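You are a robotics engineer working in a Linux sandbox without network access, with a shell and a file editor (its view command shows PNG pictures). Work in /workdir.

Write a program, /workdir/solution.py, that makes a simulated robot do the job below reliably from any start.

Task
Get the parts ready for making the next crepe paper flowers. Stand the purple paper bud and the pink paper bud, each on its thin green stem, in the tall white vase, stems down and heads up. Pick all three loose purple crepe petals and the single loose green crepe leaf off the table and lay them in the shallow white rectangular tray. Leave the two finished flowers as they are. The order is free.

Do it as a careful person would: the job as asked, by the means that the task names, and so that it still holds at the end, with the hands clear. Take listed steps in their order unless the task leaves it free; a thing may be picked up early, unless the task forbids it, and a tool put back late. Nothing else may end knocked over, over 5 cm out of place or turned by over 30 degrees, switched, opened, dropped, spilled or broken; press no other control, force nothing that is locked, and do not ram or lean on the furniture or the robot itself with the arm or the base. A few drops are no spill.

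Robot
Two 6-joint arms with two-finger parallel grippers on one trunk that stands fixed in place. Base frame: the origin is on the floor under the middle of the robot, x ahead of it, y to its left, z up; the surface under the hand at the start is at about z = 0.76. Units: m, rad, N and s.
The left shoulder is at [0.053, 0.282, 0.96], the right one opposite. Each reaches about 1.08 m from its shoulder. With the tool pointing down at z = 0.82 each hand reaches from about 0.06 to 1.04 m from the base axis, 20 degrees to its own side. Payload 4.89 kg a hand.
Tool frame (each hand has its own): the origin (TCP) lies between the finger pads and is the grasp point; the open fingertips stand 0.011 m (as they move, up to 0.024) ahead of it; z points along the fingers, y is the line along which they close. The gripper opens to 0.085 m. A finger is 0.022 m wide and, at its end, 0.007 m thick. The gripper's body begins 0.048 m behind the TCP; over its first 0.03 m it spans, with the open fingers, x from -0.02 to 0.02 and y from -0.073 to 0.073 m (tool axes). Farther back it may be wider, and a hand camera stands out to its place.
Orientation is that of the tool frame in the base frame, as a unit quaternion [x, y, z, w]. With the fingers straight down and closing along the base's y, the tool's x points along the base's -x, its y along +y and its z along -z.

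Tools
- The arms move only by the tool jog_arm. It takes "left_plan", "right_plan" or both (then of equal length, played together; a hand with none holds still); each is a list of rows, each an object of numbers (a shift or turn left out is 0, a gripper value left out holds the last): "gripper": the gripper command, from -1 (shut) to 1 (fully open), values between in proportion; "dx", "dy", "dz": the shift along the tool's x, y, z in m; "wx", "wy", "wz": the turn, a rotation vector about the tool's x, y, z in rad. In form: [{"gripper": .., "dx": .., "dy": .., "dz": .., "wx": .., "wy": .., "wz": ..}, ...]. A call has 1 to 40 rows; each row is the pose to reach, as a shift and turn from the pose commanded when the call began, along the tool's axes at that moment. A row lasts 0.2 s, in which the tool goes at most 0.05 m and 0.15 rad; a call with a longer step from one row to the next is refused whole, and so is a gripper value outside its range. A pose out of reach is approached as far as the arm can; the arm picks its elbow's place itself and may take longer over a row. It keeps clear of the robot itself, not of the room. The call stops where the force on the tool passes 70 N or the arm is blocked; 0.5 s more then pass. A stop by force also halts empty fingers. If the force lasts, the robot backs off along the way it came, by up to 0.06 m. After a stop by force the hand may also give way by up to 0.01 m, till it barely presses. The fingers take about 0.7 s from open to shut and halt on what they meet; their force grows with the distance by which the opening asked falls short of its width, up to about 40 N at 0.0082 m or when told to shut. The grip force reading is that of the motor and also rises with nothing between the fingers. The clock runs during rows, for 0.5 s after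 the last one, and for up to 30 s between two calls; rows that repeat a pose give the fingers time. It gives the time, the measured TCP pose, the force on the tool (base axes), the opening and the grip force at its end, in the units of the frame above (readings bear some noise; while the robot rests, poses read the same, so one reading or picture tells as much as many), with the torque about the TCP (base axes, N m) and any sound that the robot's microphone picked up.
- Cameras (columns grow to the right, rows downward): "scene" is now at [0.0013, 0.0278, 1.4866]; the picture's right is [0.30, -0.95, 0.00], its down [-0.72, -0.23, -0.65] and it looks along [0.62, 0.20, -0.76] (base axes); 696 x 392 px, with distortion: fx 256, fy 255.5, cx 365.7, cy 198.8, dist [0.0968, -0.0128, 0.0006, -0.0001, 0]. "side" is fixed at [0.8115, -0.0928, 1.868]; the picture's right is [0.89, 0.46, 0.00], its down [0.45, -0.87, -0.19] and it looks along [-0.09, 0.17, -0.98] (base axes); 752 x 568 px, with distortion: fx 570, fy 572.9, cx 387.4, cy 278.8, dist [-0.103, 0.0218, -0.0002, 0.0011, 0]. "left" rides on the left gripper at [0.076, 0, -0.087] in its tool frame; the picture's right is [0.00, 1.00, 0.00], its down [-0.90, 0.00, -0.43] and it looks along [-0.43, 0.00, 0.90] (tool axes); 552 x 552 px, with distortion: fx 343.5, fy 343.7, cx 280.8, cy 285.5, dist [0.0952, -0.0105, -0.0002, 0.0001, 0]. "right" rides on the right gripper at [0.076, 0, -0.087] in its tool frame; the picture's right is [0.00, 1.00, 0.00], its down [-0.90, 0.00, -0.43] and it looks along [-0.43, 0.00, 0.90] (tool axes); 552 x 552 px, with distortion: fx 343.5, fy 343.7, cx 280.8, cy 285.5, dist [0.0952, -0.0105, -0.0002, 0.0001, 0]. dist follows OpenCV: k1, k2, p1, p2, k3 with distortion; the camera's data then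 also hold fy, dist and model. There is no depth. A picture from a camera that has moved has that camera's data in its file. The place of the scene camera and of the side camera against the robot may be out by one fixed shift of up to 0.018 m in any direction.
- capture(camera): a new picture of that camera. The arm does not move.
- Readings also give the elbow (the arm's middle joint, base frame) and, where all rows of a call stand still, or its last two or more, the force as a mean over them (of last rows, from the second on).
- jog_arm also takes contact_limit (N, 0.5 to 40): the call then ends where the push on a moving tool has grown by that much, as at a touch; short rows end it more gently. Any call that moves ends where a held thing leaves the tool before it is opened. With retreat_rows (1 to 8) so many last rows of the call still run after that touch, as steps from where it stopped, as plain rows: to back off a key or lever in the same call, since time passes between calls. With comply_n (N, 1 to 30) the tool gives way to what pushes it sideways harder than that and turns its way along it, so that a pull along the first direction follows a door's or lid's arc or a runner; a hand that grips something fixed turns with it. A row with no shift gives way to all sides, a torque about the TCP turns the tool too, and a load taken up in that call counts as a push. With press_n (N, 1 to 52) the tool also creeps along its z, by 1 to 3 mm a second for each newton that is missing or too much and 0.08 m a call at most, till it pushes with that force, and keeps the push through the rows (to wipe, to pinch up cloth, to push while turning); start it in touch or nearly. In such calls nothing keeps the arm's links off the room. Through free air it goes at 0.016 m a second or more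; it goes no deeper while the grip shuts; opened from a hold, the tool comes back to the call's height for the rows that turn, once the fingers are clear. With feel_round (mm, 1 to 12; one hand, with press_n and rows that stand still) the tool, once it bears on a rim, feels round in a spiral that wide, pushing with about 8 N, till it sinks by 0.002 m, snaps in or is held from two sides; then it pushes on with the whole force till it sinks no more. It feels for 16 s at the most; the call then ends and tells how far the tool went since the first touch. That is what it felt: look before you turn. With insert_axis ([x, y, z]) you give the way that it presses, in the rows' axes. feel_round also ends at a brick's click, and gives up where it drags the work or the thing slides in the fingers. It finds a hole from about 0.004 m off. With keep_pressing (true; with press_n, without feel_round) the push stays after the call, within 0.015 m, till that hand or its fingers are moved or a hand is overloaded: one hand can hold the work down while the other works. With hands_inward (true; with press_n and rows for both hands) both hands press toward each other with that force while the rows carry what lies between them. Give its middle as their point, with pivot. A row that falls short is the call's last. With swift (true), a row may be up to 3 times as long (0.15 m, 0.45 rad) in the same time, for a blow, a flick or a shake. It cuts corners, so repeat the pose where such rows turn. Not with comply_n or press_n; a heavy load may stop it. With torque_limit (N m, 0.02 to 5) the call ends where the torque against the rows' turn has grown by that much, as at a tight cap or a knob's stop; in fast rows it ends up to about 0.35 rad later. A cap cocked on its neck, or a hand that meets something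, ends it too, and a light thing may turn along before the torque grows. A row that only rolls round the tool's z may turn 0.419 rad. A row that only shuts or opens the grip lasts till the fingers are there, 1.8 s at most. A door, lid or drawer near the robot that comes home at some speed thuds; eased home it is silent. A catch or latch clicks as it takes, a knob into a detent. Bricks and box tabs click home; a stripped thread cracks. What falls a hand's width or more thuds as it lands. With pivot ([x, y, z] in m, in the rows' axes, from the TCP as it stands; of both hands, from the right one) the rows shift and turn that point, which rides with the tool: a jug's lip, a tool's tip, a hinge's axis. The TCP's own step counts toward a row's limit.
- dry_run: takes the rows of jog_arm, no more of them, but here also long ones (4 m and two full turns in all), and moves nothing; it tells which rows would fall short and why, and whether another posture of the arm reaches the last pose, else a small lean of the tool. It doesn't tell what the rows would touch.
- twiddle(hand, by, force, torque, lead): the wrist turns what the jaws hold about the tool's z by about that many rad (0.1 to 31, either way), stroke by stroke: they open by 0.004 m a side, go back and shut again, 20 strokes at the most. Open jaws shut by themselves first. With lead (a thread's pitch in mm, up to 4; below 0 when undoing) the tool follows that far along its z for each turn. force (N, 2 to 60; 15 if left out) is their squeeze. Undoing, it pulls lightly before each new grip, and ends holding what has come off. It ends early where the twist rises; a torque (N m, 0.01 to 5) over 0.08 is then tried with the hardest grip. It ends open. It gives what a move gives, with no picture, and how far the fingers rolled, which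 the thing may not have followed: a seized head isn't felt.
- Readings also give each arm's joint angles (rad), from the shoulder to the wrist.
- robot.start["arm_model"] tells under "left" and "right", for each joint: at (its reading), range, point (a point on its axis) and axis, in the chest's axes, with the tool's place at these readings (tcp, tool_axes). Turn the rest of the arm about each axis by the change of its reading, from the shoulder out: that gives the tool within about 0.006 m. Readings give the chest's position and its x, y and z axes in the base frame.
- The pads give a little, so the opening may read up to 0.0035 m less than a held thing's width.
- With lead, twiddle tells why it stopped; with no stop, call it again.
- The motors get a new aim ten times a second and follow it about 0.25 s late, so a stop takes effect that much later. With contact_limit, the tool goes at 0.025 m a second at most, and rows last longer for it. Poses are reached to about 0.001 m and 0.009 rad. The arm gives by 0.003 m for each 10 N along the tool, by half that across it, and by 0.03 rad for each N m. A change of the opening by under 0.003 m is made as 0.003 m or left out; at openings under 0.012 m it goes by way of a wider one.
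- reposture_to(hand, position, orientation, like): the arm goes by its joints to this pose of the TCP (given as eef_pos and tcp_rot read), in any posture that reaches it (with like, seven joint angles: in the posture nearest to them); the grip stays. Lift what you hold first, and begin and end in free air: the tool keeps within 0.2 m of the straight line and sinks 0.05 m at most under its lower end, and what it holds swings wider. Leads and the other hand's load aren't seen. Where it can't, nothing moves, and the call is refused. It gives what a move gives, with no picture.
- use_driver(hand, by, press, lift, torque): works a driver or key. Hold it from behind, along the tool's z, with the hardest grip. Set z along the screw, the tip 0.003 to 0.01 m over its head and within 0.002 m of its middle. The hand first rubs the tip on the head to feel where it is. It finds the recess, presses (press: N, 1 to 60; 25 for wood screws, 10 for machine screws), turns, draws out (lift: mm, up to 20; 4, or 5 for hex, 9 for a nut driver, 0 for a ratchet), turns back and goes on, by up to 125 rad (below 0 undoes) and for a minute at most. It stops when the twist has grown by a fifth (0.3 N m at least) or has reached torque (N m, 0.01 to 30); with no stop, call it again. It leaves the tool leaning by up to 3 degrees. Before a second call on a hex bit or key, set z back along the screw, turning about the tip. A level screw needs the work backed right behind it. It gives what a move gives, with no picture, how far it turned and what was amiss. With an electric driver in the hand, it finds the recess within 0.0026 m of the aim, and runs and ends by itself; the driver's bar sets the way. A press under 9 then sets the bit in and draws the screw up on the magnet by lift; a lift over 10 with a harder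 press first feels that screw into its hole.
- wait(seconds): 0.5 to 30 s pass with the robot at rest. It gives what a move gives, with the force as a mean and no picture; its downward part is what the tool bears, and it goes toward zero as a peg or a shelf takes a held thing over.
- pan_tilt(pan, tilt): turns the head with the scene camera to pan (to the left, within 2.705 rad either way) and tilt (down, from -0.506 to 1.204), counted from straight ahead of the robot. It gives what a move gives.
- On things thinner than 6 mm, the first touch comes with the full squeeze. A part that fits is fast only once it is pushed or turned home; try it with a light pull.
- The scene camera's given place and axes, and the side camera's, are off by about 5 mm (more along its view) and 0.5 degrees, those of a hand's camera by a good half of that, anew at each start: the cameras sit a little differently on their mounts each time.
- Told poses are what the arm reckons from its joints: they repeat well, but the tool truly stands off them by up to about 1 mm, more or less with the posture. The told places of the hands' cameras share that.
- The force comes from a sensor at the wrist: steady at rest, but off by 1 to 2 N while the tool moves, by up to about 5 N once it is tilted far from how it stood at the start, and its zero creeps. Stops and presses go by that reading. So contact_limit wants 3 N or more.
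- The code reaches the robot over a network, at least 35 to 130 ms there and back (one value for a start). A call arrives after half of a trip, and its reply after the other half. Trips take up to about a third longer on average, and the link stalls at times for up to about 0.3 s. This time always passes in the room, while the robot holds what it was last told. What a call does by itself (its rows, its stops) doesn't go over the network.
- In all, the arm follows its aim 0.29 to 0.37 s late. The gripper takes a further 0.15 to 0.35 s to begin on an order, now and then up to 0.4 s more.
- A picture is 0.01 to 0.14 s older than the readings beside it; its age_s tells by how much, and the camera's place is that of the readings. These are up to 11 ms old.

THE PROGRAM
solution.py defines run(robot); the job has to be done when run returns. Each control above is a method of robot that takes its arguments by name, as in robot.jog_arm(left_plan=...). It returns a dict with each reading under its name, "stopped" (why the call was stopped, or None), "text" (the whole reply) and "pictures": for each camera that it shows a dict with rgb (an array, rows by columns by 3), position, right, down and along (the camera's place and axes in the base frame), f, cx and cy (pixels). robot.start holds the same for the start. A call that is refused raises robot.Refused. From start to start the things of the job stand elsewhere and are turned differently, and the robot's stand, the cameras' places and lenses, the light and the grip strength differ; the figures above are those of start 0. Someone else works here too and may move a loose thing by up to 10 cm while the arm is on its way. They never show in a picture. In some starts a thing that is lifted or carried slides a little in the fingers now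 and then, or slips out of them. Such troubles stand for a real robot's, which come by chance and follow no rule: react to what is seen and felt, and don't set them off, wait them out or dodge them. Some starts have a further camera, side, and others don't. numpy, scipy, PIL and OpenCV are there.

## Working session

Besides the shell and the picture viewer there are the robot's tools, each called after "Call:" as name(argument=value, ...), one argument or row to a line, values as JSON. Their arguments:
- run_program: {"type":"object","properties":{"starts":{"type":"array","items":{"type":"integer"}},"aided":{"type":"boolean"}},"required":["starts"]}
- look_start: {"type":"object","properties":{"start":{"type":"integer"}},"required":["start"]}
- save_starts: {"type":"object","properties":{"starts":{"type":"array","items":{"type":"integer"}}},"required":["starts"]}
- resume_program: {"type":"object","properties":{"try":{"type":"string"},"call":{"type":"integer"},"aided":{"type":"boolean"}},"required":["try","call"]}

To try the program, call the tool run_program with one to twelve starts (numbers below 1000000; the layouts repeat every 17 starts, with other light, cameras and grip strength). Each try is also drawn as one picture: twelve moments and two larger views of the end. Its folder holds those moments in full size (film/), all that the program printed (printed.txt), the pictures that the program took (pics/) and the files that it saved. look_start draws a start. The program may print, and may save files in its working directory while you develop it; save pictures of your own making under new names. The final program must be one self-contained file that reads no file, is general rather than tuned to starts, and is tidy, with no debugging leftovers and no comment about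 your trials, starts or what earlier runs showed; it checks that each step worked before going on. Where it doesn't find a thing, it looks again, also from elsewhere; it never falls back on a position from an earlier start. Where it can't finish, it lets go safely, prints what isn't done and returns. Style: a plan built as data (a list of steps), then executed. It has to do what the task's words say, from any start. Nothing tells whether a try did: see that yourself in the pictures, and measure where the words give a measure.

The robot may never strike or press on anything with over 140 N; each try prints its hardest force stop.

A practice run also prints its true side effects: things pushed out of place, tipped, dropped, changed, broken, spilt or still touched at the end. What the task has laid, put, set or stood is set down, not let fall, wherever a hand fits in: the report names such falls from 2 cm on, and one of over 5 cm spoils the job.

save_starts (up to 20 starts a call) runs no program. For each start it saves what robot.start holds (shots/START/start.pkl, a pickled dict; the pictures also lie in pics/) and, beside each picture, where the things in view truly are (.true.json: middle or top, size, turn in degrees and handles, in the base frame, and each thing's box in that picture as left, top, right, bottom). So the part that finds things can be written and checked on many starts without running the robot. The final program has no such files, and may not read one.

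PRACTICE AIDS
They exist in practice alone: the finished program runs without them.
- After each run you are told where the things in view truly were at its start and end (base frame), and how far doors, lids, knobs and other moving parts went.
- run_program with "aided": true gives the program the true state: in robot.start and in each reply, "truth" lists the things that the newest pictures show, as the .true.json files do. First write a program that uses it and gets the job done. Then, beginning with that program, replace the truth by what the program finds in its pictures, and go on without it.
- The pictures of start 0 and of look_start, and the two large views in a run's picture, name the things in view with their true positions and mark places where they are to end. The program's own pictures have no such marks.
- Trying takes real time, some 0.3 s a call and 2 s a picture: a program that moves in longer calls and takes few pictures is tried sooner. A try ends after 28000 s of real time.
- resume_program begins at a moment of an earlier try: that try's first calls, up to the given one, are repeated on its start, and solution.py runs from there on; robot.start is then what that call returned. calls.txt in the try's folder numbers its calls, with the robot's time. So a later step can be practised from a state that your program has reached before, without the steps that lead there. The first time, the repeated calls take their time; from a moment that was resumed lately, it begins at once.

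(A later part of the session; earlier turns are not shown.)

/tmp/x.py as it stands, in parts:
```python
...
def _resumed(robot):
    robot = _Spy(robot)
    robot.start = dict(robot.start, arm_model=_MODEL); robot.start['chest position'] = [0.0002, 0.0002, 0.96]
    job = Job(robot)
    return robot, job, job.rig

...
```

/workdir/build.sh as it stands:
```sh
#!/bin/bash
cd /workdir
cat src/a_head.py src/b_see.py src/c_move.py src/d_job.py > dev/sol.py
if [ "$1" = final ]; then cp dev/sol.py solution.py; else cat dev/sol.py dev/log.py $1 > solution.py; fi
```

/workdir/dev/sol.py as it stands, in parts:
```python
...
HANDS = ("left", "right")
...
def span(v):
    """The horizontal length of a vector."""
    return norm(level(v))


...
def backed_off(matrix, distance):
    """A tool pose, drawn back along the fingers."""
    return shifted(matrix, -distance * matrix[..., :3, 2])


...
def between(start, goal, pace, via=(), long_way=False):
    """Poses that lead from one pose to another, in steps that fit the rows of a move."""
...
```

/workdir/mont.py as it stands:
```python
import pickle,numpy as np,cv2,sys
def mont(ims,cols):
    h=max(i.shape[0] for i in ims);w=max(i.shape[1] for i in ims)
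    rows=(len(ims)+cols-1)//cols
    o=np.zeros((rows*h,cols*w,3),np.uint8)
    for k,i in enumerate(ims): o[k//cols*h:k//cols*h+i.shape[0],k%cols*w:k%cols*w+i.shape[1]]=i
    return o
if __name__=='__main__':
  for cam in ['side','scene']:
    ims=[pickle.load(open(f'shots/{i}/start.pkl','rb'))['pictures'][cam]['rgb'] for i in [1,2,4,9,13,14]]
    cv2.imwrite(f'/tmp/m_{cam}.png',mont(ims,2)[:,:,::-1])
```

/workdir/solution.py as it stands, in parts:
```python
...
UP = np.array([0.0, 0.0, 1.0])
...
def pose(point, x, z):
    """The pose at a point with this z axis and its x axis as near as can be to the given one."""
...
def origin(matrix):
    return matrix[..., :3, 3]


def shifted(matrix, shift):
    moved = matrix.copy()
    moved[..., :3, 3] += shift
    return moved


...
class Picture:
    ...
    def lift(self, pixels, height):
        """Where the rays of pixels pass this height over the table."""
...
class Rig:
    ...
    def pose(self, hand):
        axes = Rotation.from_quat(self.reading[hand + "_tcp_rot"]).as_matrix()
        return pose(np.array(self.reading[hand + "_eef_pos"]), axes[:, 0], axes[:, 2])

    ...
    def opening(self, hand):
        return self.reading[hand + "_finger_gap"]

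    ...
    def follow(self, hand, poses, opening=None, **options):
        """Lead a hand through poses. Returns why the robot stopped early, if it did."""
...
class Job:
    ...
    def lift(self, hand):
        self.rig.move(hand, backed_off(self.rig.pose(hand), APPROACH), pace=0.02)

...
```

View /tmp/m.png

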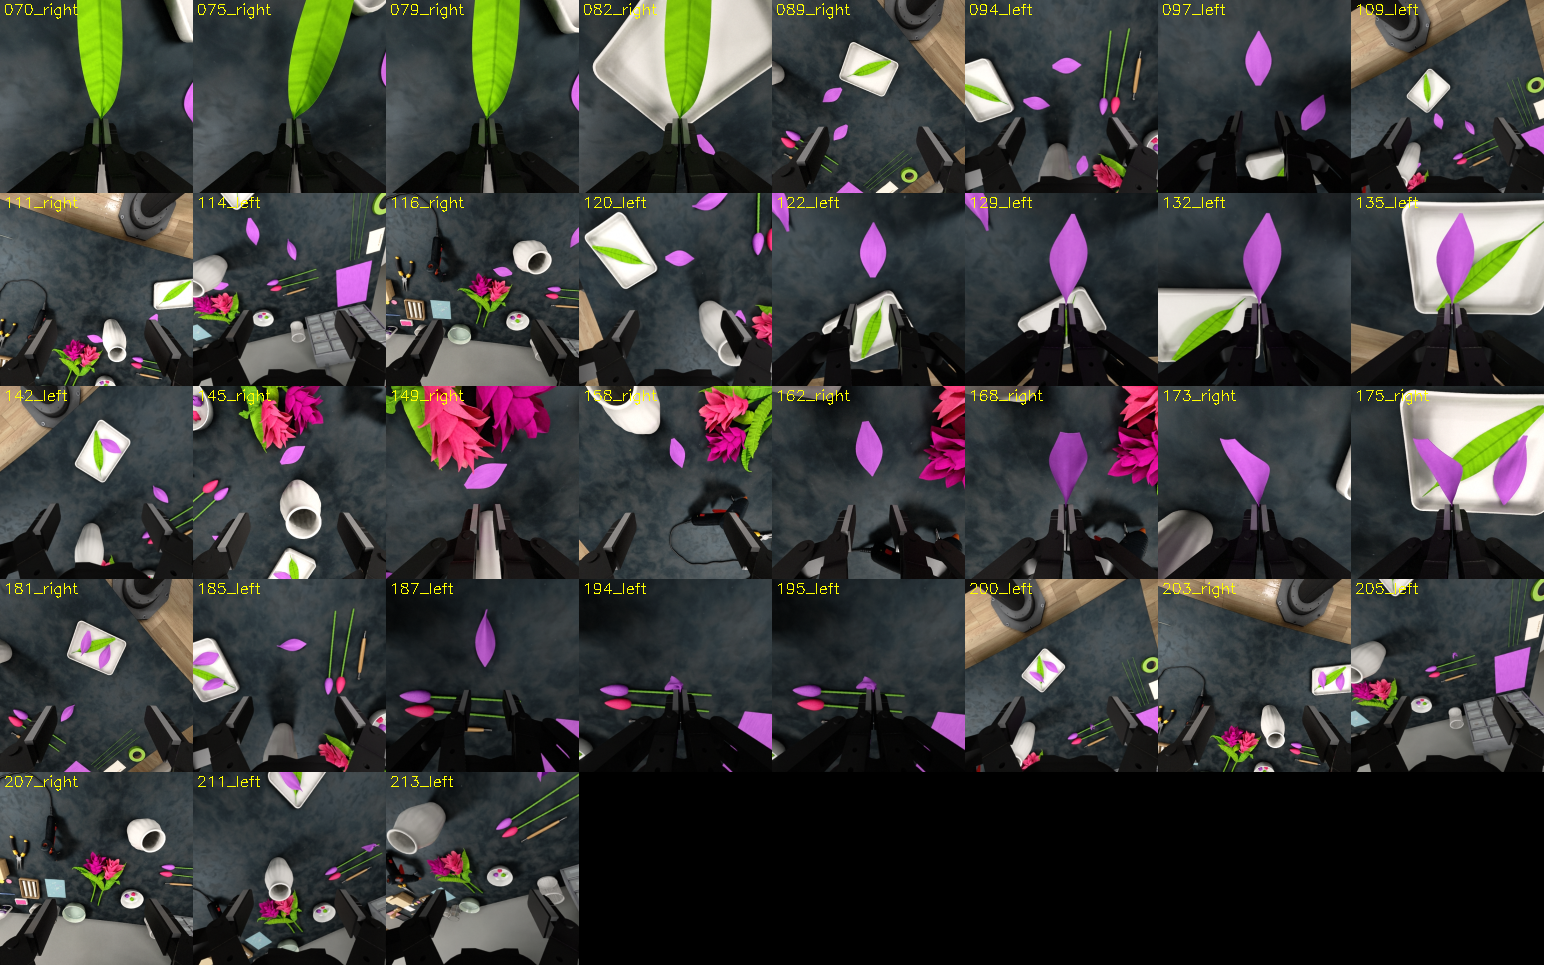

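View /workdir/runs/031_start246813/film.png

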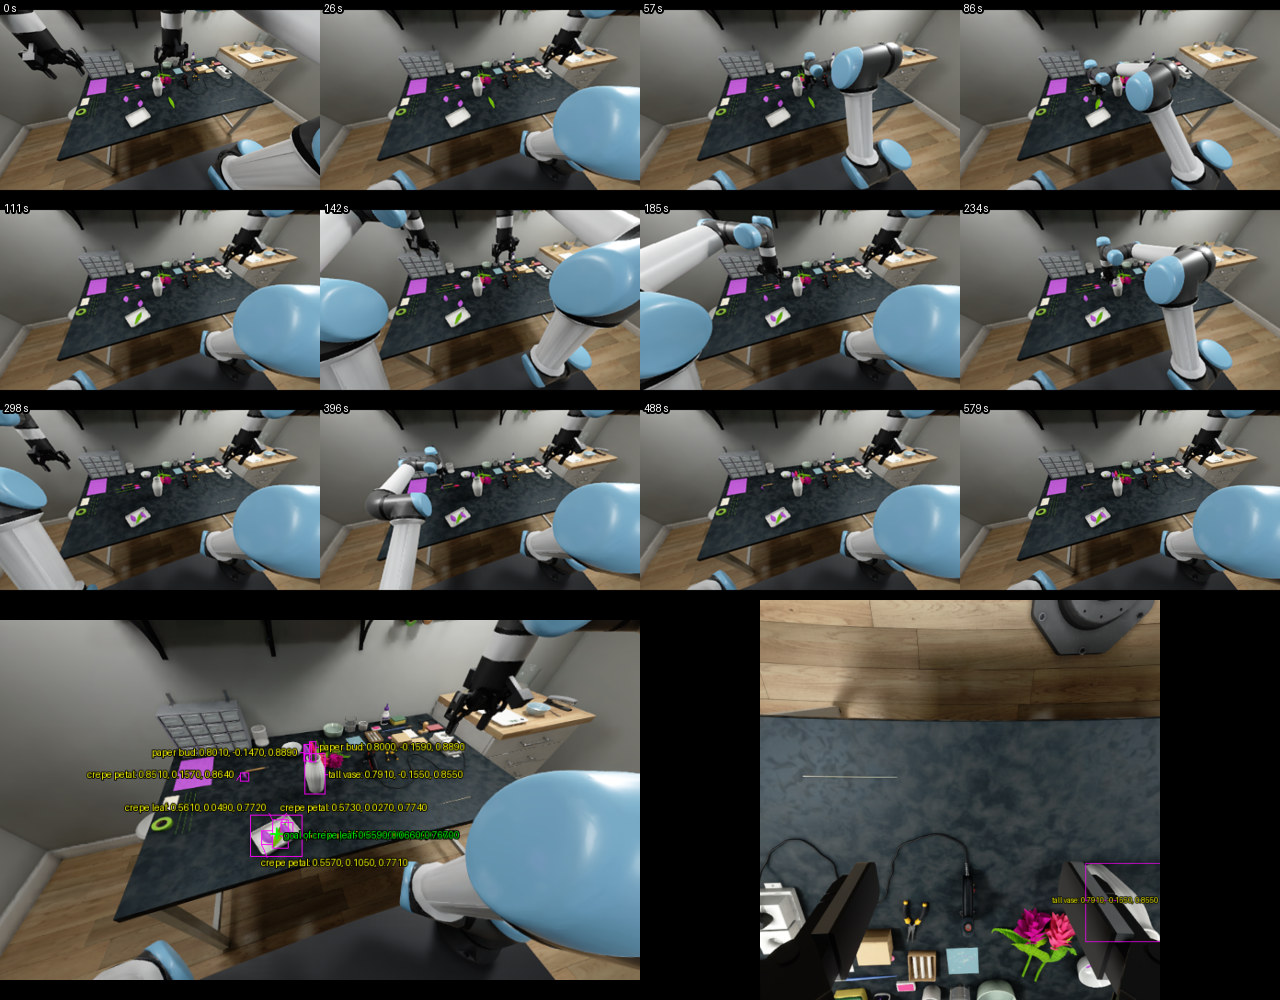

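```bash
cd /workdir && awk '$1>=78 && $1<=96 || $1>=160 && $1<=178' runs/031_start246813/calls.txt | tr '\n' ';'; echo; cat dev/log.py; ls dev; python - <<'E'
import cv2,numpy as np
from mont import mont
d='runs/031_start246813/pics/'
def c(n,x,y,r): 
    i=cv2.imread(d+n+'.png'); return cv2.resize(i[max(y-r,0):y+r,max(x-r,0):x+r],(380,380),interpolation=cv2.INTER_CUBIC)
cv2.imwrite('/tmp/m.png',mont([c('097_left',287,165,100),c('185_left',283,188,60),c('187_left',285,170,100),c('194_left',280,310,70),c('195_left',280,310,70),c('205_left',300,220,60),c('211_left',490,215,60),c('220_right',276,276,276)],4))
E
```

```text
78 119.1 s jog_arm;79 119.2 s capture;80 120.8 s jog_arm;81 122.7 s jog_arm;82 124.4 s jog_arm;83 125.8 s jog_arm;84 127.6 s jog_arm;85 129.5 s jog_arm;86 134.9 s jog_arm;87 136.0 s jog_arm;88 138.4 s jog_arm;89 138.5 s capture;90 140.6 s jog_arm;91 140.7 s capture;92 142.5 s jog_arm;93 142.6 s capture;94 144.6 s jog_arm;95 144.7 s capture;96 148.5 s jog_arm;160 263.4 s jog_arm;161 264.9 s jog_arm;162 266.9 s jog_arm;163 267.0 s capture;164 267.1 s capture;165 269.1 s jog_arm;166 270.5 s jog_arm;167 273.6 s jog_arm;168 276.1 s jog_arm;169 276.2 s capture;170 278.3 s jog_arm;171 278.4 s capture;172 280.2 s jog_arm;173 280.3 s capture;174 282.4 s jog_arm;175 282.5 s capture;176 286.7 s jog_arm;177 288.3 s jog_arm;178 289.4 s jog_arm;


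# ---- dev logging
import functools, time, traceback
np.set_printoptions(precision=4, suppress=True, linewidth=200)
_LOG = []
_N = [0]
def _log(*a):
    if not _LOG: _LOG.append(open('log.txt', 'w'))
    print(*a, file=_LOG[0], flush=True)
def _short(v):
    if isinstance(v, Piece): return f'Piece({v.middle[:2]},{np.degrees(bearing(v.axis)):.0f}deg,{v.length*1000:.0f}x{v.width*1000:.0f})'
    if isinstance(v, Bud): return f'Bud({v.end},{v.axis})'
    if isinstance(v, np.ndarray) and v.shape == (4, 4): return f'Pose({v[:3,3]},x{v[:3,0].round(2)},z{v[:3,2].round(2)})'
    if isinstance(v, (tuple, list)) and not isinstance(v, Tray): return '[' + ', '.join(_short(x) for x in v[:6]) + ']'
    if isinstance(v, (Picture, Clutter, Rig, Job, Scene)): return '.'
    if isinstance(v, np.ndarray) and v.size > 9: return f'arr{v.shape}'
    return str(v)
def _wrap(f, name, pre):
    @functools.wraps(f)
    def g(*a, **k):
        if pre: _log('>>', name, _short(a))
        t = time.process_time()
        r = f(*a, **k)
        if not pre or r is not None: _log('  =', name, _short(r), '(%.1fs)' % (time.process_time() - t))
        return r
    return g
for _n in ('plan_tucking', 'find_overhang', 'plan_slide', 'plan_laying', 'plan_stem_grasp', 'plan_handover', 'plan_insertion', 'find_vase', 'find_tray', 'find_head', 'find_held_piece', 'plan_x'):
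    if _n in globals(): globals()[_n] = _wrap(globals()[_n], _n, False)
for _n, _f in list(vars(Job).items()):
    if callable(_f) and not _n.startswith('_') and _n not in ('holds_stem', 'check_stem', 'keep_tray', 'tries_at', 'find_again', 'piece_swung'): setattr(Job, _n, _wrap(_f, _n, True))
class _Spy:
    def __init__(s, r): s.r = r; s.start = r.start; s.Refused = r.Refused
    def __getattr__(s, name):
        def call(**k):
            _N[0] += 1
            try: r = getattr(s.r, name)(**k)
            except s.Refused as e: _log('   REFUSED', e); raise
            if name == 'capture':
                _log('   #%d capture' % _N[0], k['camera'])
                for t in r.get('truth', []): _log('        truth', t['name'], t['centre'], {q: t[q] for q in ('yaw', 'tilt', 'lies_open', 'foot_top_z') if q in t})
            else:
                for h in HANDS:
                    if h + '_plan' in k: _log('   #%d' % _N[0], h, len(k[h + '_plan']), 'rows', {q: v for q, v in k.items() if 'plan' not in q and q != 'insert_axis'} or '', 't', r['t'], r[h + '_eef_pos'], 'gap', r[h + '_finger_gap'], 'F', r[h + '_contact_force'], (r['stopped'] or '')[:150])
            if 'sound' in r and r['sound']: _log('      sound', r['sound'])
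            return r
        return call
_run = run
class _Abort(Exception): pass
_F = [0]
_gc = Job.get_clear
def _get_clear(self):
    import sys
    e = sys.exc_info()[1]
    if e is not None:
        _log('!! FAILED', repr(e)); _F[0] += 1
        if _F[0] > _MAXF: raise _Abort()
    _gc(self)
Job.get_clear = _get_clear
_MAXF = 5
_tu = Job.true_up_camera
def _true_up(self, hand):
    _tu(self, hand); _log('  camera error', hand, self.rig.camera_errors[hand])
Job.true_up_camera = _true_up
_ct = Job.check_tray
def _check_tray(self, *a):
    _ct(self, *a); _log('  covered', {k: round(v / PAPERS[k].area, 2) for k, v in self.covered.items()})
Job.check_tray = _check_tray
def run(robot):
    try: _run(_Spy(robot))
    except _Abort: print('ABORT')
data.py
e1.py
e2.py
e3.py
e4.py
e5.py
ed.py
ends.py
heldlist.py
lg.sh
log.py
m.py
pinches.py
resume_head.py
rp.py
rq.py
seq.py
sol.py
t_cast.py
t_clut.py
t_false.py
t_halo.py
t_hand.py
t_heads.py
t_held.py
t_held2.py
t_hover.py
t_hover2.py
t_plan.py
t_see.py
t_swing.py
t_tight.py
t_tight2.py
t_wb.py
trays.py
vis.py
x_arch.py
x_chaos.py
x_drop.py
x_end.py
x_foot.py
x_many.py
x_rim.py
x_snag.py
x_tip.py
x_two.py
xlib.py
```

View /tmp/m.png

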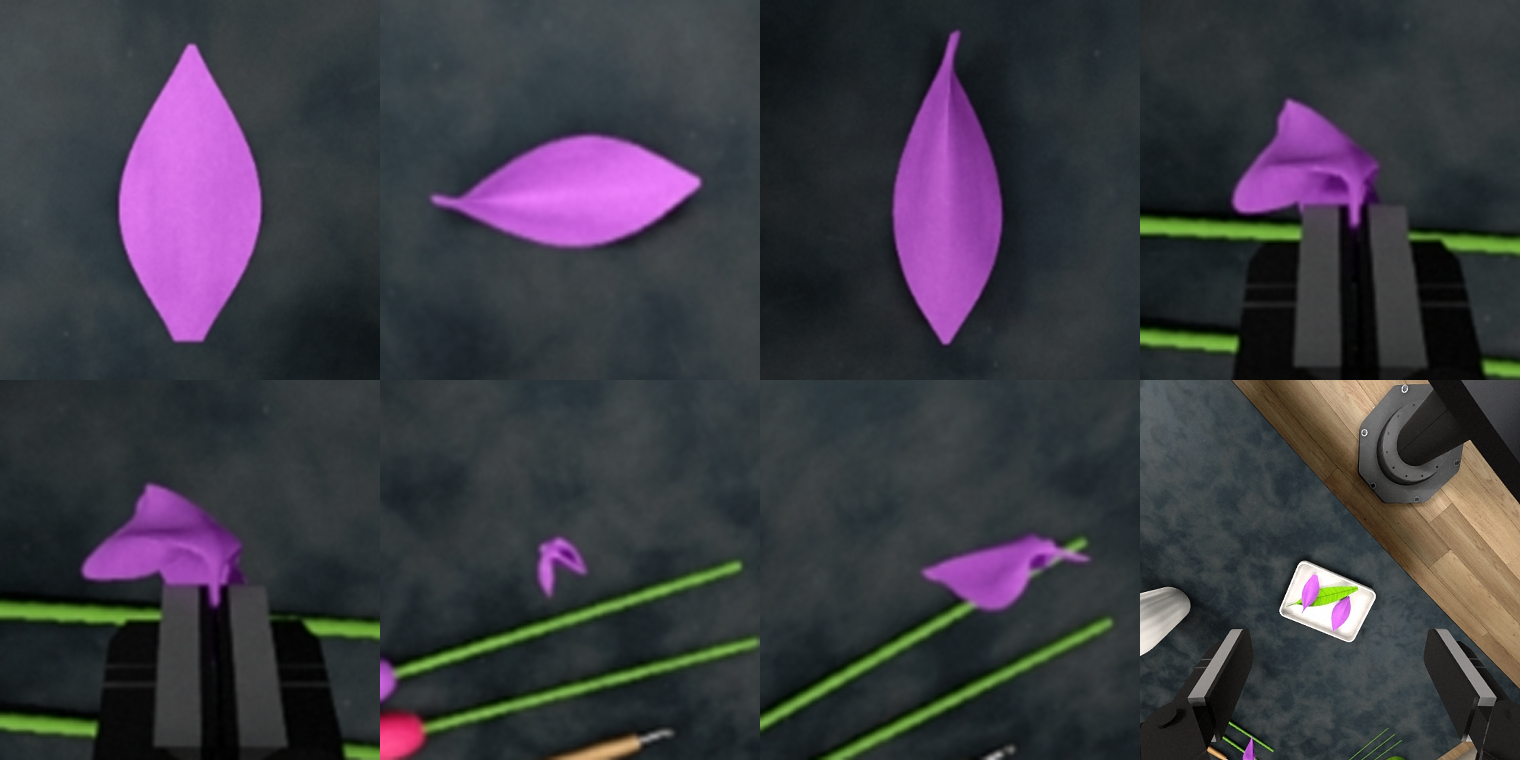

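```bash
cd /workdir && cat dev/x_snag.py dev/resume_head.py dev/pinches.py dev/x_many.py; ls runs | sed 's/_start.*//' | uniq -c | tr '\n' ' '; grep -l "force on the tool changed" runs/*/printed.txt; grep -B7 -A8 "FAILED" runs/029_start306/log.txt | cut -c1-220
```

```text
def run(robot):
    robot, job, rig = _resumed(robot)
    h = 'right'
    def go(tag, shift, limit):
        a = rig.pose(h)
        s = rig.follow(h, between(a, shifted(a, np.array(shift)), 0.002), contact_limit=limit)
        print(tag, 'went', (1000 * (origin(rig.pose(h)) - origin(a))).round(1), 'gap', rig.opening(h), 'F', rig.reading[h + '_contact_force'], 'STOP' if s else '')
        return s
    for tag, shift in (('y', [0, 0.025, 0]), ('-x', [-0.03, 0, 0]), ('y', [0, 0.025, 0])):
        go(tag, shift, 25)
        if not go('up', [0, 0, 0.015], 8): break
    job.lift(h)
    print([(t['centre'], t['lies_open']) for t in robot.capture(camera=h)['truth'] if t['name'] == 'crepe petal'], origin(rig.pose(h)))


# ---- resume support
_MODEL = {'left': {'at': [0.29199, -0.08692, 0.0, 1.40708, 1.32087, 1.5708, 0.29374], 'range': [[-2.96706, 2.96706], [-1.65806, 1.95477], [0.0, 0.0], [0.03491, 2.86234], [-1.15192, 4.76475], [-2.96706, 2.96706], [-3.05433, 3.05433]], 'point': [[0.06, 0.42, 0.0], [0.0203, 0.2878, 0.0], [0.0203, 0.2878, 0.0], [0.0226, 0.4239, 0.4234], [0.3863, 0.3146, 0.5206], [0.3498, 0.193, 0.5206], [0.4456, 0.1642, 0.4207]], 'axis': [[0.0, 0.0, -1.0], [0.2878, 0.9577, 0.0], [0.0, 0.0, 0.0], [0.2878, 0.9577, 0.0], [-0.2878, -0.9577, 0.0], [0.9577, -0.2878, 0.0008], [-0.0008, 0.0002, 1.0]], 'slides': [False, False, False, False, False, False, False], 'tcp': [0.4457, 0.1642, 0.2787], 'tool_axes': [[-1.0, -0.0017, -0.0008], [-0.0017, 1.0, -0.0002], [0.0008, -0.0002, -1.0]]}, 'right': {'at':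 [0.07627, -0.09111, 0.0, 1.59541, 1.50238, 1.57132, 0.07645], 'range': [[-2.96706, 2.96706], [-1.65806, 1.95477], [0.0, 0.0], [0.03491, 2.86234], [-1.15192, 4.76475], [-2.96706, 2.96706], [-3.05433, 3.05433]], 'point': [[0.06, -0.42, 0.0], [0.0495, -0.2824, 0.0], [0.0495, -0.2824, 0.0], [0.0209, -0.416, 0.4232], [0.4109, -0.3861, 0.4493], [0.4012, -0.2595, 0.4493], [0.5008, -0.2519, 0.3491]], 'axis': [[0.0, 0.0, 1.0], [-0.0763, 0.9971, 0.0], [0.0, 0.0, 0.0], [-0.0763, 0.9971, 0.0], [0.0763, -0.9971, 0.0], [-0.9971, -0.0763, 0.0019], [-0.0019, -0.0006, -1.0]], 'slides': [False, False, False, False, False, False, False], 'tcp': [0.5005, -0.252, 0.207], 'tool_axes': [[-1.0, 0.0, 0.0019], [0.0, 1.0, -0.0006], [-0.0019, -0.0006, -1.0]]}}
def _resumed(robot):
    robot = _Spy(robot)
    robot.start = dict(robot.start, arm_model=_MODEL); robot.start['chest position'] = [0.0002, 0.0002, 0.96]
    job = Job(robot)
    return robot, job, job.rig
import sys,glob,re
for pre in sys.argv[1:]:
  for d in sorted(glob.glob('/workdir/runs/'+pre+'*')):
    L=[l for l in open(d+'/log.txt') if 'truth' not in l]
    for i,l in enumerate(L):
        if l.startswith('>> pinch'):
            def p(s):
                m=re.search(r' t ([\d.]+) \[([^\]]*)\] gap ([-\d.]+) F \[([^\]]*)\]',s); return float(m[1]),[float(x) for x in m[2].split(',')],float(m[3]),[float(x) for x in m[4].split(',')]
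            a,b,c=p(L[i-1]),p(L[i+1]),p(L[i+2])
            print(d.split('/')[-1],l.split(',')[1],l.split(',')[2].strip()[:-1],'dur %.1f'%(b[0]-a[0]),'xy',b[1][:2],'z',a[1][2],b[1][2],'gap',b[2],'F',b[3],'| lift',round(c[1][2]-b[1][2],4),c[2],'STOP' if 'stopped' in L[i+2] else '')

import random
def run(robot):
    robot = _Spy(robot)
    job = Job(robot); rig = job.rig
    job.survey()
    petals = sorted(job.scene.loose['petal'], key=lambda p: -p.middle[1])[:2]
    modes = ['A', 'B']; random.SystemRandom().shuffle(modes)
    for kind, piece, mode in zip(['petal', 'petal', 'leaf'], petals + job.scene.loose['leaf'][:1], modes + modes[:1]):
        hand = min(HANDS, key=lambda hand: span(piece.middle - rig.arms[hand].base))
        rig.park(OTHER[hand]); out = []
        try:
            for look in range(6):
                piece, clutter = job.look_closer(hand, kind, piece)
                tool = plan_pinch(rig, hand, kind, piece, clutter, 0.0)
                if tool is None: break
                rig.travel(hand, backed_off(tool, APPROACH), AROUND_TIP)
                job.land(hand, tool)
                for n in range(6):
                    z0 = rig.pose(hand)[2, 3]
                    if mode == 'A':
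                        rig.set_jaws(hand, 0.0, stages=2, press_n=PRESS)
                        stop = rig.follow(hand, between(rig.pose(hand), backed_off(rig.pose(hand), 0.018), 0.0045), contact_limit=SNAG)
                    else:
                        stop = rig.jog(hand, [{'gripper': -1.0}] + [{'dz': -0.0045 * k} for k in (1, 2, 3, 4)], contact_limit=SNAG)
                    out.append(('SNAG#%d:%s' % (_N[0], stop[25:60]) if stop else '%.1f' % (1000 * rig.opening(hand))))
                    if stop and 'force' in stop: raise Failed('snag')
                    held = rig.opening(hand) > 0.0008
                    rig.feel(hand, shifted(tool, (0.003 if n == 5 or not held else -0.006) * UP))
                    if n == 5 or not held: break
                    rig.set_jaws(hand, AROUND_TIP, press_n=3)
                job.let_go(hand, OFF_TIP); out.append('/')
        except Failed as e:
            out.append(str(e)[:40]); job.let_go(hand, OFF_TIP)
        _log('MANY', mode, kind, ' '.join(out))
      1 003       1 004       1 005       1 006      12 007       1 008       1 009       4 010       4 011       8 012       6 013       6 014       8 015       6 016       6 017      11 018       1 019       5 020       6 021       1 022       6 023      10 024       8 025       6 026       5 027       8 028       9 029      12 030      12 031 runs/003_start0/printed.txt
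runs/004_start0/printed.txt
runs/005_start0/printed.txt
runs/006_start0/printed.txt
runs/018_start182/printed.txt
runs/029_start306/printed.txt
runs/031_start246813/printed.txt
   #112 capture left
>> land [., left, Pose([0.6677 0.0405 0.783 ],x[ 0.98 -0.17  0.  ],z[-0. -0. -1.])]
   #113 left 4 rows  t 183.4 [0.6669, 0.0408, 0.799] gap 0.0356 F [-0.5, 0.6, 0.1] 
   #114 left 6 rows {'contact_limit': 3} t 185.2 [0.6672, 0.04, 0.7827] gap 0.036 F [-1.1, -0.2, 0.6] stopped in row 6 (left hand): the force on the tool changed by as much as was asked; the commanded pose now lies on th
>> pinch [., left, petal]
   #115 left 2 rows {'press_n': 4} t 187.1 [0.6676, 0.0403, 0.7836] gap 0.0015 F [-1.2, -0.5, 4.0] 
   #116 left 5 rows {'contact_limit': 10} t 188.6 [0.6673, 0.0402, 0.7884] gap 0.0015 F [-0.5, -0.9, -0.2] stopped in row 4 (left hand): the force on the tool changed by as much as was asked; the commanded pose now lies 
!! FAILED Failed("the left hand did not get to its place (stopped in row 4 (left hand): the force on the tool changed by as much as was asked; the commanded pose now lies on the row's line, as far along as the tool got)"
>> get_clear [.]
>> draw_back [., left]
   #117 left 1 rows  t 190.1 [0.6675, 0.0402, 0.7885] gap 0.0104 F [-0.4, -0.5, -0.3] 
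>> lift [., left]
   #118 left 6 rows  t 191.9 [0.6672, 0.0405, 0.8939] gap 0.0104 F [-0.6, 0.2, -0.7] 
>> draw_back [., right]
>> put_back [., left]
>> put_back [., right]
```

```bash
cd /workdir && cp solution.py dev/final_v1.py && cat > dev/x_s1.py <<'E'

def run(robot):
    robot, job, rig = _resumed(robot)
    h = 'left'
    def tell(tag):
        print(tag, origin(rig.pose(h)), 'gap', rig.opening(h), 'F', rig.reading[h + '_contact_force'], 'M', rig.reading[h + '_moment'], 'STOP' if rig.reading.get('stopped') else '')
    def truth():
        print([(t['centre'], t['lies_open']) for t in robot.capture(camera=h)['truth'] if t['name'] == 'crepe petal' and t['centre'][1] > 0.1])
    tell('start'); truth()
    for k in range(14):
        a = rig.pose(h)
        rig.follow(h, shifted(a, (0.002 if k < 10 else 0.005) * UP)[None]); tell('up')
        if k % 4 == 3: truth()
        if abs(rig.reading[h + '_contact_force'][2]) > 45: break
    job.lift(h); tell('lift'); truth()
E
cat dev/resume_head.py dev/x_s1.py > /tmp/x.py && ./build.sh /tmp/x.py
```

```text
(no output)
```

Call:
resume_program(
  try="runs/031_start246813",
  call=82,
  aided=true,
)

```text
start 246813: the program crashed; ended at 124 s after 0 calls; force stops 0; side effects: petal is still touched; picture: runs/032_start246813/film.png
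truly, at the start (base frame, m): paper bud middle [0.934, 0.126, 0.767], turned -88.0 degrees; tall vase middle [0.791, -0.155, 0.855], turned 172.0 degrees; paper bud middle [0.975, 0.131, 0.767], turned -91.0 degrees; crepe petal middle [0.887, -0.214, 0.761], its own corners [[0.874, -0.189, 0.762], [0.868, -0.229, 0.762], [0.903, -0.233, 0.762], [0.905, -0.192, 0.762]], 100% lying open; petal tray middle [0.558, 0.065, 0.771], turned 111.0 degrees; crepe petal middle [0.717, 0.032, 0.761], its own corners [[0.691, 0.02, 0.762], [0.731, 0.011, 0.762], [0.737, 0.047, 0.762], [0.696, 0.052, 0.761]], 100% lying open; crepe petal middle [0.813, 0.156, 0.761], its own corners [[0.791, 0.138, 0.762], [0.832, 0.139, 0.762], [0.828, 0.175, 0.762], [0.788, 0.17, 0.761]], 100% lying open; crepe leaf middle [0.65, -0.25, 0.762], its own corners [[0.607, -0.264, 0.76], [0.681, -0.264, 0.76], [0.68, -0.236, 0.766], [0.606, -0.24, 0.766]], 100% lying open
truly, at the end (base frame, m): paper bud middle [0.934, 0.126, 0.767], turned -88.0 degrees; tall vase middle [0.791, -0.155, 0.855], turned 172.0 degrees; paper bud middle [0.975, 0.131, 0.767], turned -91.0 degrees; crepe petal middle [0.887, -0.214, 0.761], its own corners [[0.874, -0.189, 0.762], [0.868, -0.229, 0.762], [0.903, -0.233, 0.762], [0.905, -0.192, 0.762]], 100% lying open; petal tray middle [0.559, 0.066, 0.771], turned 111.0 degrees; crepe petal middle [0.717, 0.032, 0.761], its own corners [[0.691, 0.02, 0.762], [0.731, 0.011, 0.762], [0.737, 0.047, 0.762], [0.696, 0.052, 0.761]], 100% lying open; crepe petal middle [0.809, 0.162, 0.775], its own corners [[0.792, 0.149, 0.76], [0.83, 0.152, 0.775], [0.821, 0.181, 0.78], [0.788, 0.166, 0.762]], 77% lying open; crepe leaf middle [0.557, 0.061, 0.772], its own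 corners [[0.513, 0.069, 0.775], [0.579, 0.036, 0.767], [0.59, 0.057, 0.772], [0.525, 0.09, 0.782]], 100% lying open; florist wire middle [0.81, 0.403, 0.761]; ball tool middle [1.025, 0.128, 0.765], turned -86.0 degrees; florist wire middle [0.81, 0.424, 0.761]; florist wire middle [0.81, 0.445, 0.761]; light green florist tape middle [0.75, 0.5, 0.766], turned -90.0 degrees; gift note middle [0.88, 0.5, 0.761], its own corners [[0.835, 0.472, 0.76], [0.925, 0.472, 0.76], [0.925, 0.527, 0.76], [0.835, 0.527, 0.76]], 100% lying open; crumpled paper scrap middle [1.117, -0.082, 0.772], turned 10.0 degrees; crepe sheet middle [1.09, 0.425, 0.76], its own corners [[0.964, 0.503, 0.76], [0.966, 0.343, 0.76], [1.216, 0.347, 0.76], [1.214, 0.507, 0.76]], 100% lying open
truly, parts that move: glue gun trigger turns from 0 (shut) to 18 (open) degrees: -0 at the start, -0 to -0 on the way, -0 at the end; pliers handle turns from 0 (shut) to 24 (open) degrees: 12 at the start, 12 to 12 on the way, 12 at the end
Traceback (most recent call last):
  File "solution.py", line 1678, in run
    robot, job, rig = _resumed(robot)
                      ~~~~~~~~^^^^^^^
  File "solution.py", line 1674, in _resumed
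    job = Job(robot)
  File "solution.py", line 1158, in __init__
    self.rig = Rig(robot, self.scene)
               ~~~^^^^^^^^^^^^^^^^^^^
  File "solution.py", line 772, in __init__
    self.whites = {hand: whitest(robot.start["pictures"][hand]["rgb"]) for hand in HANDS}
                                 ~~~~~~~~~~~~~~~~~~~~~~~^^^^^^
KeyError: 'left'
```

```bash
cd /workdir && sed -i "s|    job = Job(robot)|    robot.start['pictures'] = {h: {'rgb': np.full((64, 64, 3), 235, np.uint8)} for h in HANDS}\n    job = Job(robot)|" dev/resume_head.py && cat dev/resume_head.py dev/x_s1.py > /tmp/x.py && ./build.sh /tmp/x.py
```

```text
(no output)
```

Call:
resume_program(
  try="runs/031_start246813",
  call=82,
  aided=true,
)

```text
start 246813: the program ran to its end; ended at 140 s after 20 calls; force stops 0; side effects: petal is still touched; picture: runs/033_start246813/film.png
truly, at the start (base frame, m): paper bud middle [0.934, 0.126, 0.767], turned -88.0 degrees; tall vase middle [0.791, -0.155, 0.855], turned 172.0 degrees; paper bud middle [0.975, 0.131, 0.767], turned -91.0 degrees; crepe petal middle [0.887, -0.214, 0.761], its own corners [[0.874, -0.189, 0.762], [0.868, -0.229, 0.762], [0.903, -0.233, 0.762], [0.905, -0.192, 0.762]], 100% lying open; petal tray middle [0.558, 0.065, 0.771], turned 111.0 degrees; crepe petal middle [0.717, 0.032, 0.761], its own corners [[0.691, 0.02, 0.762], [0.731, 0.011, 0.762], [0.737, 0.047, 0.762], [0.696, 0.052, 0.761]], 100% lying open; crepe petal middle [0.813, 0.156, 0.761], its own corners [[0.791, 0.138, 0.762], [0.832, 0.139, 0.762], [0.828, 0.175, 0.762], [0.788, 0.17, 0.761]], 100% lying open; crepe leaf middle [0.65, -0.25, 0.762], its own corners [[0.607, -0.264, 0.76], [0.681, -0.264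, 0.76], [0.68, -0.236, 0.766], [0.606, -0.24, 0.766]], 100% lying open
truly, at the end (base frame, m): paper bud middle [0.934, 0.126, 0.767], turned -88.0 degrees; tall vase middle [0.791, -0.155, 0.855], turned 172.0 degrees; paper bud middle [0.975, 0.131, 0.767], turned -91.0 degrees; crepe petal middle [0.887, -0.214, 0.761], its own corners [[0.874, -0.189, 0.762], [0.868, -0.229, 0.762], [0.903, -0.233, 0.762], [0.905, -0.192, 0.762]], 100% lying open; petal tray middle [0.559, 0.066, 0.771], turned 111.0 degrees; crepe petal middle [0.717, 0.032, 0.761], its own corners [[0.691, 0.02, 0.762], [0.731, 0.011, 0.762], [0.737, 0.047, 0.762], [0.696, 0.052, 0.761]], 100% lying open; crepe petal middle [0.811, 0.161, 0.917], its own corners [[0.793, 0.148, 0.902], [0.831, 0.149, 0.918], [0.824, 0.179, 0.919], [0.79, 0.164, 0.902]], 79% lying open; crepe leaf middle [0.557, 0.061, 0.772], its own corners [[0.513, 0.069, 0.775], [0.579, 0.036, 0.767], [0.59, 0.057, 0.772], [0.525, 0.09, 0.782]], 100% lying open; florist wire middle [0.81, 0.403, 0.761]; ball tool middle [1.025, 0.128, 0.765], turned -86.0 degrees; florist wire middle [0.81, 0.424, 0.761]; florist wire middle [0.81, 0.445, 0.761]; light green florist tape middle [0.75, 0.5, 0.766], turned -90.0 degrees; gift note middle [0.88, 0.5, 0.761], its own corners [[0.835, 0.472, 0.76], [0.925, 0.472, 0.76], [0.925, 0.527, 0.76], [0.835, 0.527, 0.76]], 100% lying open
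start [0.7637 0.1534 0.7837] gap 0.0013 F [-1.4, 1.3, 4.5] M [0.07, -0.11, 0.02] 
[([0.809, 0.162, 0.775], 0.77)]
up [0.7635 0.1529 0.7838] gap 0.0013 F [-0.4, 1.6, 0.4] M [0.06, -0.17, 0.03] 
up [0.7626 0.1524 0.7857] gap 0.0013 F [-4.1, -0.1, -1.9] M [-0.06, -0.01, 0.0] 
up [0.7625 0.1523 0.7862] gap 0.0013 F [-4.1, -0.8, -4.6] M [-0.07, 0.0, -0.01] 
up [0.7623 0.1524 0.7867] gap 0.0013 F [-3.2, -1.1, -6.9] M [-0.07, 0.04, -0.02] 
[([0.808, 0.162, 0.777], 0.74)]
up [0.7617 0.1524 0.7883] gap 0.0013 F [-7.5, -0.3, -3.6] M [-0.03, 0.09, 0.01] 
up [0.7638 0.1528 0.7942] gap 0.0013 F [-0.9, 0.7, 0.1] M [-0.05, -0.03, 0.01] 
up [0.7641 0.1527 0.7966] gap 0.0013 F [0.2, 0.4, 0.4] M [-0.08, -0.07, 0.0] 
up [0.7639 0.1527 0.7986] gap 0.0013 F [-0.7, 0.4, -0.3] M [-0.04, -0.06, -0.01] 
[([0.811, 0.161, 0.788], 0.77)]
up [0.7638 0.1528 0.8005] gap 0.0013 F [-0.9, 0.8, 0.0] M [-0.09, -0.09, -0.01] 
up [0.7639 0.1528 0.8025] gap 0.0013 F [-1.0, 0.3, -0.2] M [-0.01, -0.05, 0.0] 
up [0.7643 0.1529 0.808 ] gap 0.0013 F [-0.5, 0.8, 0.1] M [-0.15, -0.11, -0.01] 
up [0.7638 0.1527 0.8123] gap 0.0013 F [-0.7, 0.0, 0.2] M [0.0, -0.17, -0.01] 
[([0.811, 0.161, 0.802], 0.78)]
up [0.7638 0.1529 0.8177] gap 0.0013 F [-0.2, 0.4, 0.4] M [-0.08, -0.12, 0.0] 
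up [0.7642 0.1531 0.8228] gap 0.0013 F [-0.4, -0.2, 0.2] M [0.04, -0.15, -0.01] 
lift [0.7636 0.153  0.9275] gap 0.0013 F [-0.7, 0.3, 0.3] M [-0.02, -0.12, 0.01] 
[([0.811, 0.161, 0.917], 0.79)]
```

```bash
cd /workdir && cat runs/018_start182/printed.txt | cut -c1-200; grep -v truth runs/018_start182/log.txt | grep -B6 -A12 "FAILED" | cut -c1-170 | head -60; echo ---; cat runs/019*/printed.txt; grep -v truth runs/019*/log.txt | cut -c1-150; echo ---; grep -h MANY runs/02[01]*/log.txt | cut -c1-200 | head -40
```

```text
petal: the right hand did not get to its place (stopped in row 5 (right hand): the force on the tool changed by as much as was asked; the commanded pose now lies on the row's line, as far along as the
petal: the right hand did not get to its place (stopped in row 3 (right hand): the force on the tool changed by as much as was asked; the commanded pose now lies on the row's line, as far along as the
petal: the left hand did not get to its place (stopped in row 2 (left hand): the force on the tool changed by as much as was asked; the commanded pose now lies on the row's line, as far along as the t
petal: the right hand did not get to its place (stopped in row 3 (right hand): the force on the tool changed by as much as was asked; the commanded pose now lies on the row's line, as far along as the
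petal: the right hand did not get to its place (stopped in row 4 (right hand): the force on the tool changed by as much as was asked; the commanded pose now lies on the row's line, as far along as the
petal: the right hand did not get to its place (stopped in row 5 (right hand): the force on the tool changed by as much as was asked; the commanded pose now lies on the row's line, as far along as the
ABORT
>> land [., right, Pose([ 0.7124 -0.0276  0.783 ],x[-0.98  0.17  0.  ],z[-0. -0. -1.])]
   #88 right 4 rows  t 149.0 [0.7129, -0.0278, 0.7989] gap 0.0355 F [0.0, -1.2, 0.0] 
   #89 right 6 rows {'contact_limit': 3} t 150.9 [0.7129, -0.027, 0.7833] gap 0.0359 F [0.5, -0.8, 1.4] stopped in row 6 (right hand): the force on the tool changed by as
>> pinch [., right, petal]
   #90 right 2 rows {'press_n': 4} t 157.3 [0.7125, -0.0273, 0.7845] gap 0.0016 F [-0.9, -1.7, 4.8] 
   #91 right 5 rows {'contact_limit': 10} t 158.8 [0.7125, -0.0271, 0.7902] gap 0.0 F [0.7, -0.1, 4.2] stopped in row 5 (right hand): the force on the tool changed by as 
!! FAILED Failed("the right hand did not get to its place (stopped in row 5 (right hand): the force on the tool changed by as much as was asked; the commanded pose now li
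>> get_clear [.]
>> draw_back [., left]
>> draw_back [., right]
   #92 right 1 rows  t 160.7 [0.7127, -0.0272, 0.7902] gap 0.0129 F [-0.1, 0.1, 0.1] 
>> lift [., right]
   #93 right 6 rows  t 162.7 [0.712, -0.0274, 0.8917] gap 0.0129 F [0.3, -0.4, 0.0] 
>> put_back [., left]
>> put_back [., right]
   #94 right 3 rows  t 164.3 [0.7124, -0.0274, 1.0007] gap 0.0129 F [0.6, -0.4, -0.1] 
   #95 right 14 rows  t 167.9 [0.4204, -0.4992, 1.2216] gap 0.0129 F [0.0, -0.8, -0.2] 
>> lay_in_tray [., petal]
>> next_loose [., petal]
--
>> land [., right, Pose([ 0.7004 -0.0262  0.783 ],x[-1.    0.05  0.  ],z[-0. -0. -1.])]
   #144 right 4 rows  t 252.5 [0.7005, -0.0263, 0.7988] gap 0.0363 F [0.1, -0.6, 0.9] 
   #145 right 6 rows {'contact_limit': 3} t 254.4 [0.7002, -0.026, 0.7833] gap 0.0363 F [0.5, -0.6, 0.9] stopped in row 6 (right hand): the force on the tool changed by a
>> pinch [., right, petal]
   #146 right 2 rows {'press_n': 4} t 256.4 [0.7011, -0.0253, 0.7845] gap 0.0031 F [3.1, 1.4, 3.6] 
   #147 right 4 rows {'contact_limit': 10} t 257.7 [0.701, -0.0254, 0.7849] gap 0.002 F [1.5, -0.1, -2.0] stopped in row 3 (right hand): the force on the tool changed by 
!! FAILED Failed("the right hand did not get to its place (stopped in row 3 (right hand): the force on the tool changed by as much as was asked; the commanded pose now li
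>> get_clear [.]
>> draw_back [., left]
>> draw_back [., right]
   #148 right 1 rows  t 259.1 [0.7002, -0.0257, 0.7849] gap 0.0133 F [0.4, -1.0, 0.0] 
>> lift [., right]
   #149 right 6 rows  t 261.1 [0.7001, -0.0257, 0.8899] gap 0.0133 F [0.6, -1.1, -0.1] 
>> put_back [., left]
>> put_back [., right]
   #150 right 3 rows  t 262.7 [0.7004, -0.0259, 0.9998] gap 0.0133 F [0.2, -0.2, -0.3] 
   #151 right 14 rows  t 266.3 [0.4229, -0.5006, 1.2204] gap 0.0133 F [0.5, -1.3, -1.0] 
>> lay_in_tray [., petal]
>> next_loose [., petal]
--
>> land [., left, Pose([ 0.6978 -0.0278  0.783 ],x[-0.97 -0.24  0.  ],z[-0. -0. -1.])]
   #166 left 4 rows  t 291.5 [0.6977, -0.0275, 0.7988] gap 0.0363 F [-0.4, -0.9, -0.1] 
   #167 left 6 rows {'contact_limit': 3} t 293.4 [0.6976, -0.0285, 0.7831] gap 0.0367 F [0.2, -0.7, 1.5] stopped in row 6 (left hand): the force on the tool changed by as
>> pinch [., left, petal]
   #168 left 2 rows {'press_n': 4} t 295.9 [0.6974, -0.0243, 0.785] gap 0.0086 F [-1.9, 9.2, 5.2] 
   #169 left 4 rows {'contact_limit': 10} t 296.9 [0.6974, -0.025, 0.7859] gap 0.0055 F [0.9, -2.0, 1.4] stopped in row 2 (left hand): the force on the tool changed by as
!! FAILED Failed("the left hand did not get to its place (stopped in row 2 (left hand): the force on the tool changed by as much as was asked; the commanded pose now lies
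>> get_clear [.]
>> draw_back [., left]
   #170 left 1 rows  t 299.7 [0.6973, -0.0249, 0.7847] gap 0.0129 F [-0.1, -0.7, 1.1] 
>> lift [., left]
   #171 left 6 rows  t 301.7 [0.6973, -0.0267, 0.8896] gap 0.0129 F [-0.4, -0.6, 0.5] 
>> draw_back [., right]
>> put_back [., left]
>> put_back [., right]
   #172 left 3 rows  t 303.2 [0.782, 0.0581, 0.8899] gap 0.0129 F [-0.5, 0.2, -0.2] 
   #173 left 15 rows  t 307.1 [0.4209, 0.5003, 1.2197] gap 0.0129 F [-0.3, -1.2, 0.3] 
>> lay_in_tray [., petal]
>> next_loose [., petal]
--
---
   #1 right 6 rows  t 164.8 [0.7121, -0.0276, 1.0417] gap 0.0129 F [0.3, -0.4, 0.2] 
   #2 right 13 rows  t 168.3 [0.4209, -0.4992, 1.2209] gap 0.0129 F [0.2, -1.1, -0.3] 
   #3 left 15 rows  t 173.1 [0.7341, 0.0408, 0.8804] gap 0.085 F [-1.9, -0.8, -0.3] 
   #4 left 1 rows  t 175.1 [0.7334, 0.0396, 0.8526] gap 0.085 F [-1.9, -0.8, 0.0] 
   #5 capture left
   #6 left 1 rows  t 176.3 [0.7331, 0.0394, 0.8791] gap 0.085 F [-1.9, -0.7, 0.1] 
   #7 left 6 rows  t 178.3 [0.6623, 0.0749, 0.8808] gap 0.085 F [-0.6, -0.3, 0.2] 
   #8 left 2 rows  t 179.5 [0.6609, 0.0146, 0.8616] gap 0.085 F [-0.8, -0.3, 0.3] 
   #9 capture left
---
MANY A petal 1.2 0.0 / 0.8 / 0.8 / 0.8 / 0.8 / 0.8 /
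MANY B petal 
MANY A leaf 2.0 1.2 1.2 1.2 1.2 1.2 / 1.2 1.2 1.2 1.2 1.2 1.2 / 1.2 1.2 1.2 1.2 1.2 1.2 / 1.2 1.2 1.2 1.2 1.2 1.2 / 1.2 1.2 1.2 1.2 1.2 1.2 / 1.2 1.2 1.2 1.2 1.2 1.2 /
MANY B petal 1.1 0.0 / SNAG#28:nd): the force on the tool changed  snag
MANY A petal 1.5 0.8 / 1.1 0.4 / 0.4 / 1.1 0.8 / 0.4 / 0.8 /
MANY B leaf 1.5 1.1 1.1 1.1 1.1 1.1 / 1.1 1.1 1.1 1.1 1.1 1.1 / 1.1 SNAG#160:and): the force on the tool changed snag
MANY B petal 1.1 0.0 / 1.1 1.1 1.1 0.8 / 1.1 1.1 1.1 0.8 / 1.1 1.1 1.1 1.1 0.8 / 1.1 0.8 / 0.8 /
MANY A petal 1.5 0.0 / 1.1 1.1 1.1 1.1 1.1 1.1 / 1.5 1.5 1.5 1.5 1.5 1.5 / 1.5 1.5 1.5 1.5 1.5 1.5 / 1.1 1.1 1.5 1.5 1.5 1.5 / 1.1 1.1 1.1 1.1 1.1 1.1 /
MANY B leaf 1.5 1.1 1.1 1.1 1.1 1.1 / SNAG#299:and): the force on the tool changed snag
MANY B petal 1.6 0.8 / 1.2 0.8 / 1.2 1.2 1.2 1.2 1.2 1.2 / the petal is no longer where it was
MANY A petal 1.2 0.0 / 1.2 0.8 / 0.8 / 0.8 / 0.8 / 0.8 /
MANY B leaf 1.2 1.2 1.2 1.2 1.2 1.2 / 1.2 1.2 1.2 1.2 1.2 1.2 / 1.2 1.2 1.2 1.2 1.2 1.2 / 1.2 1.2 1.2 1.2 1.2 1.2 / 1.6 1.6 1.6 1.6 1.6 SNAG#269:and): the force on the tool changed snag
MANY A petal 1.4 0.4 / 0.7 / 0.7 / 0.7 / 0.7 / 0.7 /
MANY B petal 1.1 0.0 / 0.7 / 0.4 / 0.4 / 0.4 / 0.4 /
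MANY A leaf 1.1 0.7 / 0.7 / 0.7 / 1.1 1.1 1.1 1.1 1.1 1.1 / 1.1 1.1 1.1 1.1 1.1 1.1 / 0.7 /
MANY B petal 1.2 0.8 / 1.2 0.8 / 0.8 / 0.8 / 0.4 / 0.4 /
MANY A petal 1.2 SNAG#82:and): the force on the tool changed snag
MANY B leaf 1.6 1.2 1.2 1.2 SNAG#105:and): the force on the tool changed snag
```

```bash
cd /workdir && grep -o "SNAG#[0-9]*" runs/02[01]*/log.txt; cat > dev/x_s2.py <<'E'

def run(robot):
    robot, job, rig = _resumed(robot)
    h = min(HANDS, key=lambda h: rig.pose(h)[2, 3])
    def tell(tag):
        print(tag, '%.4f' % rig.pose(h)[2, 3], 'gap', rig.opening(h), 'F', rig.reading[h + '_contact_force'], 'STOP' if rig.reading.get('stopped') else '')
    def truth():
        print([(t['name'], t['centre'], t['lies_open']) for t in robot.capture(camera=h)['truth'] if t['name'] in ('crepe petal', 'crepe leaf') and span(np.array(t['centre']) - origin(rig.pose(h))) < 0.085])
    tell('start')
    for k in range(5):
        a = rig.pose(h)
        s = rig.follow(h, between(a, backed_off(a, 0.018), 0.003), contact_limit=10 + 5 * k); tell('up')
        if not s: break
    truth()
    if not s:
        job.lift(h); tell('lift'); truth()
E
cat dev/resume_head.py dev/x_s2.py > /tmp/x.py && ./build.sh /tmp/x.py; sed -n '90,92p' runs/018_start182/calls.txt; sed -n '115,117p' runs/029_start306/calls.txt
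```

```text
runs/021_start179/log.txt:SNAG#28
runs/021_start179/log.txt:SNAG#160
runs/021_start180/log.txt:SNAG#299
runs/021_start182/log.txt:SNAG#269
runs/021_start186/log.txt:SNAG#82
runs/021_start186/log.txt:SNAG#105
90 157.3 s jog_arm
91 158.8 s jog_arm
92 160.7 s jog_arm
115 187.1 s jog_arm
116 188.6 s jog_arm
117 190.1 s jog_arm
```

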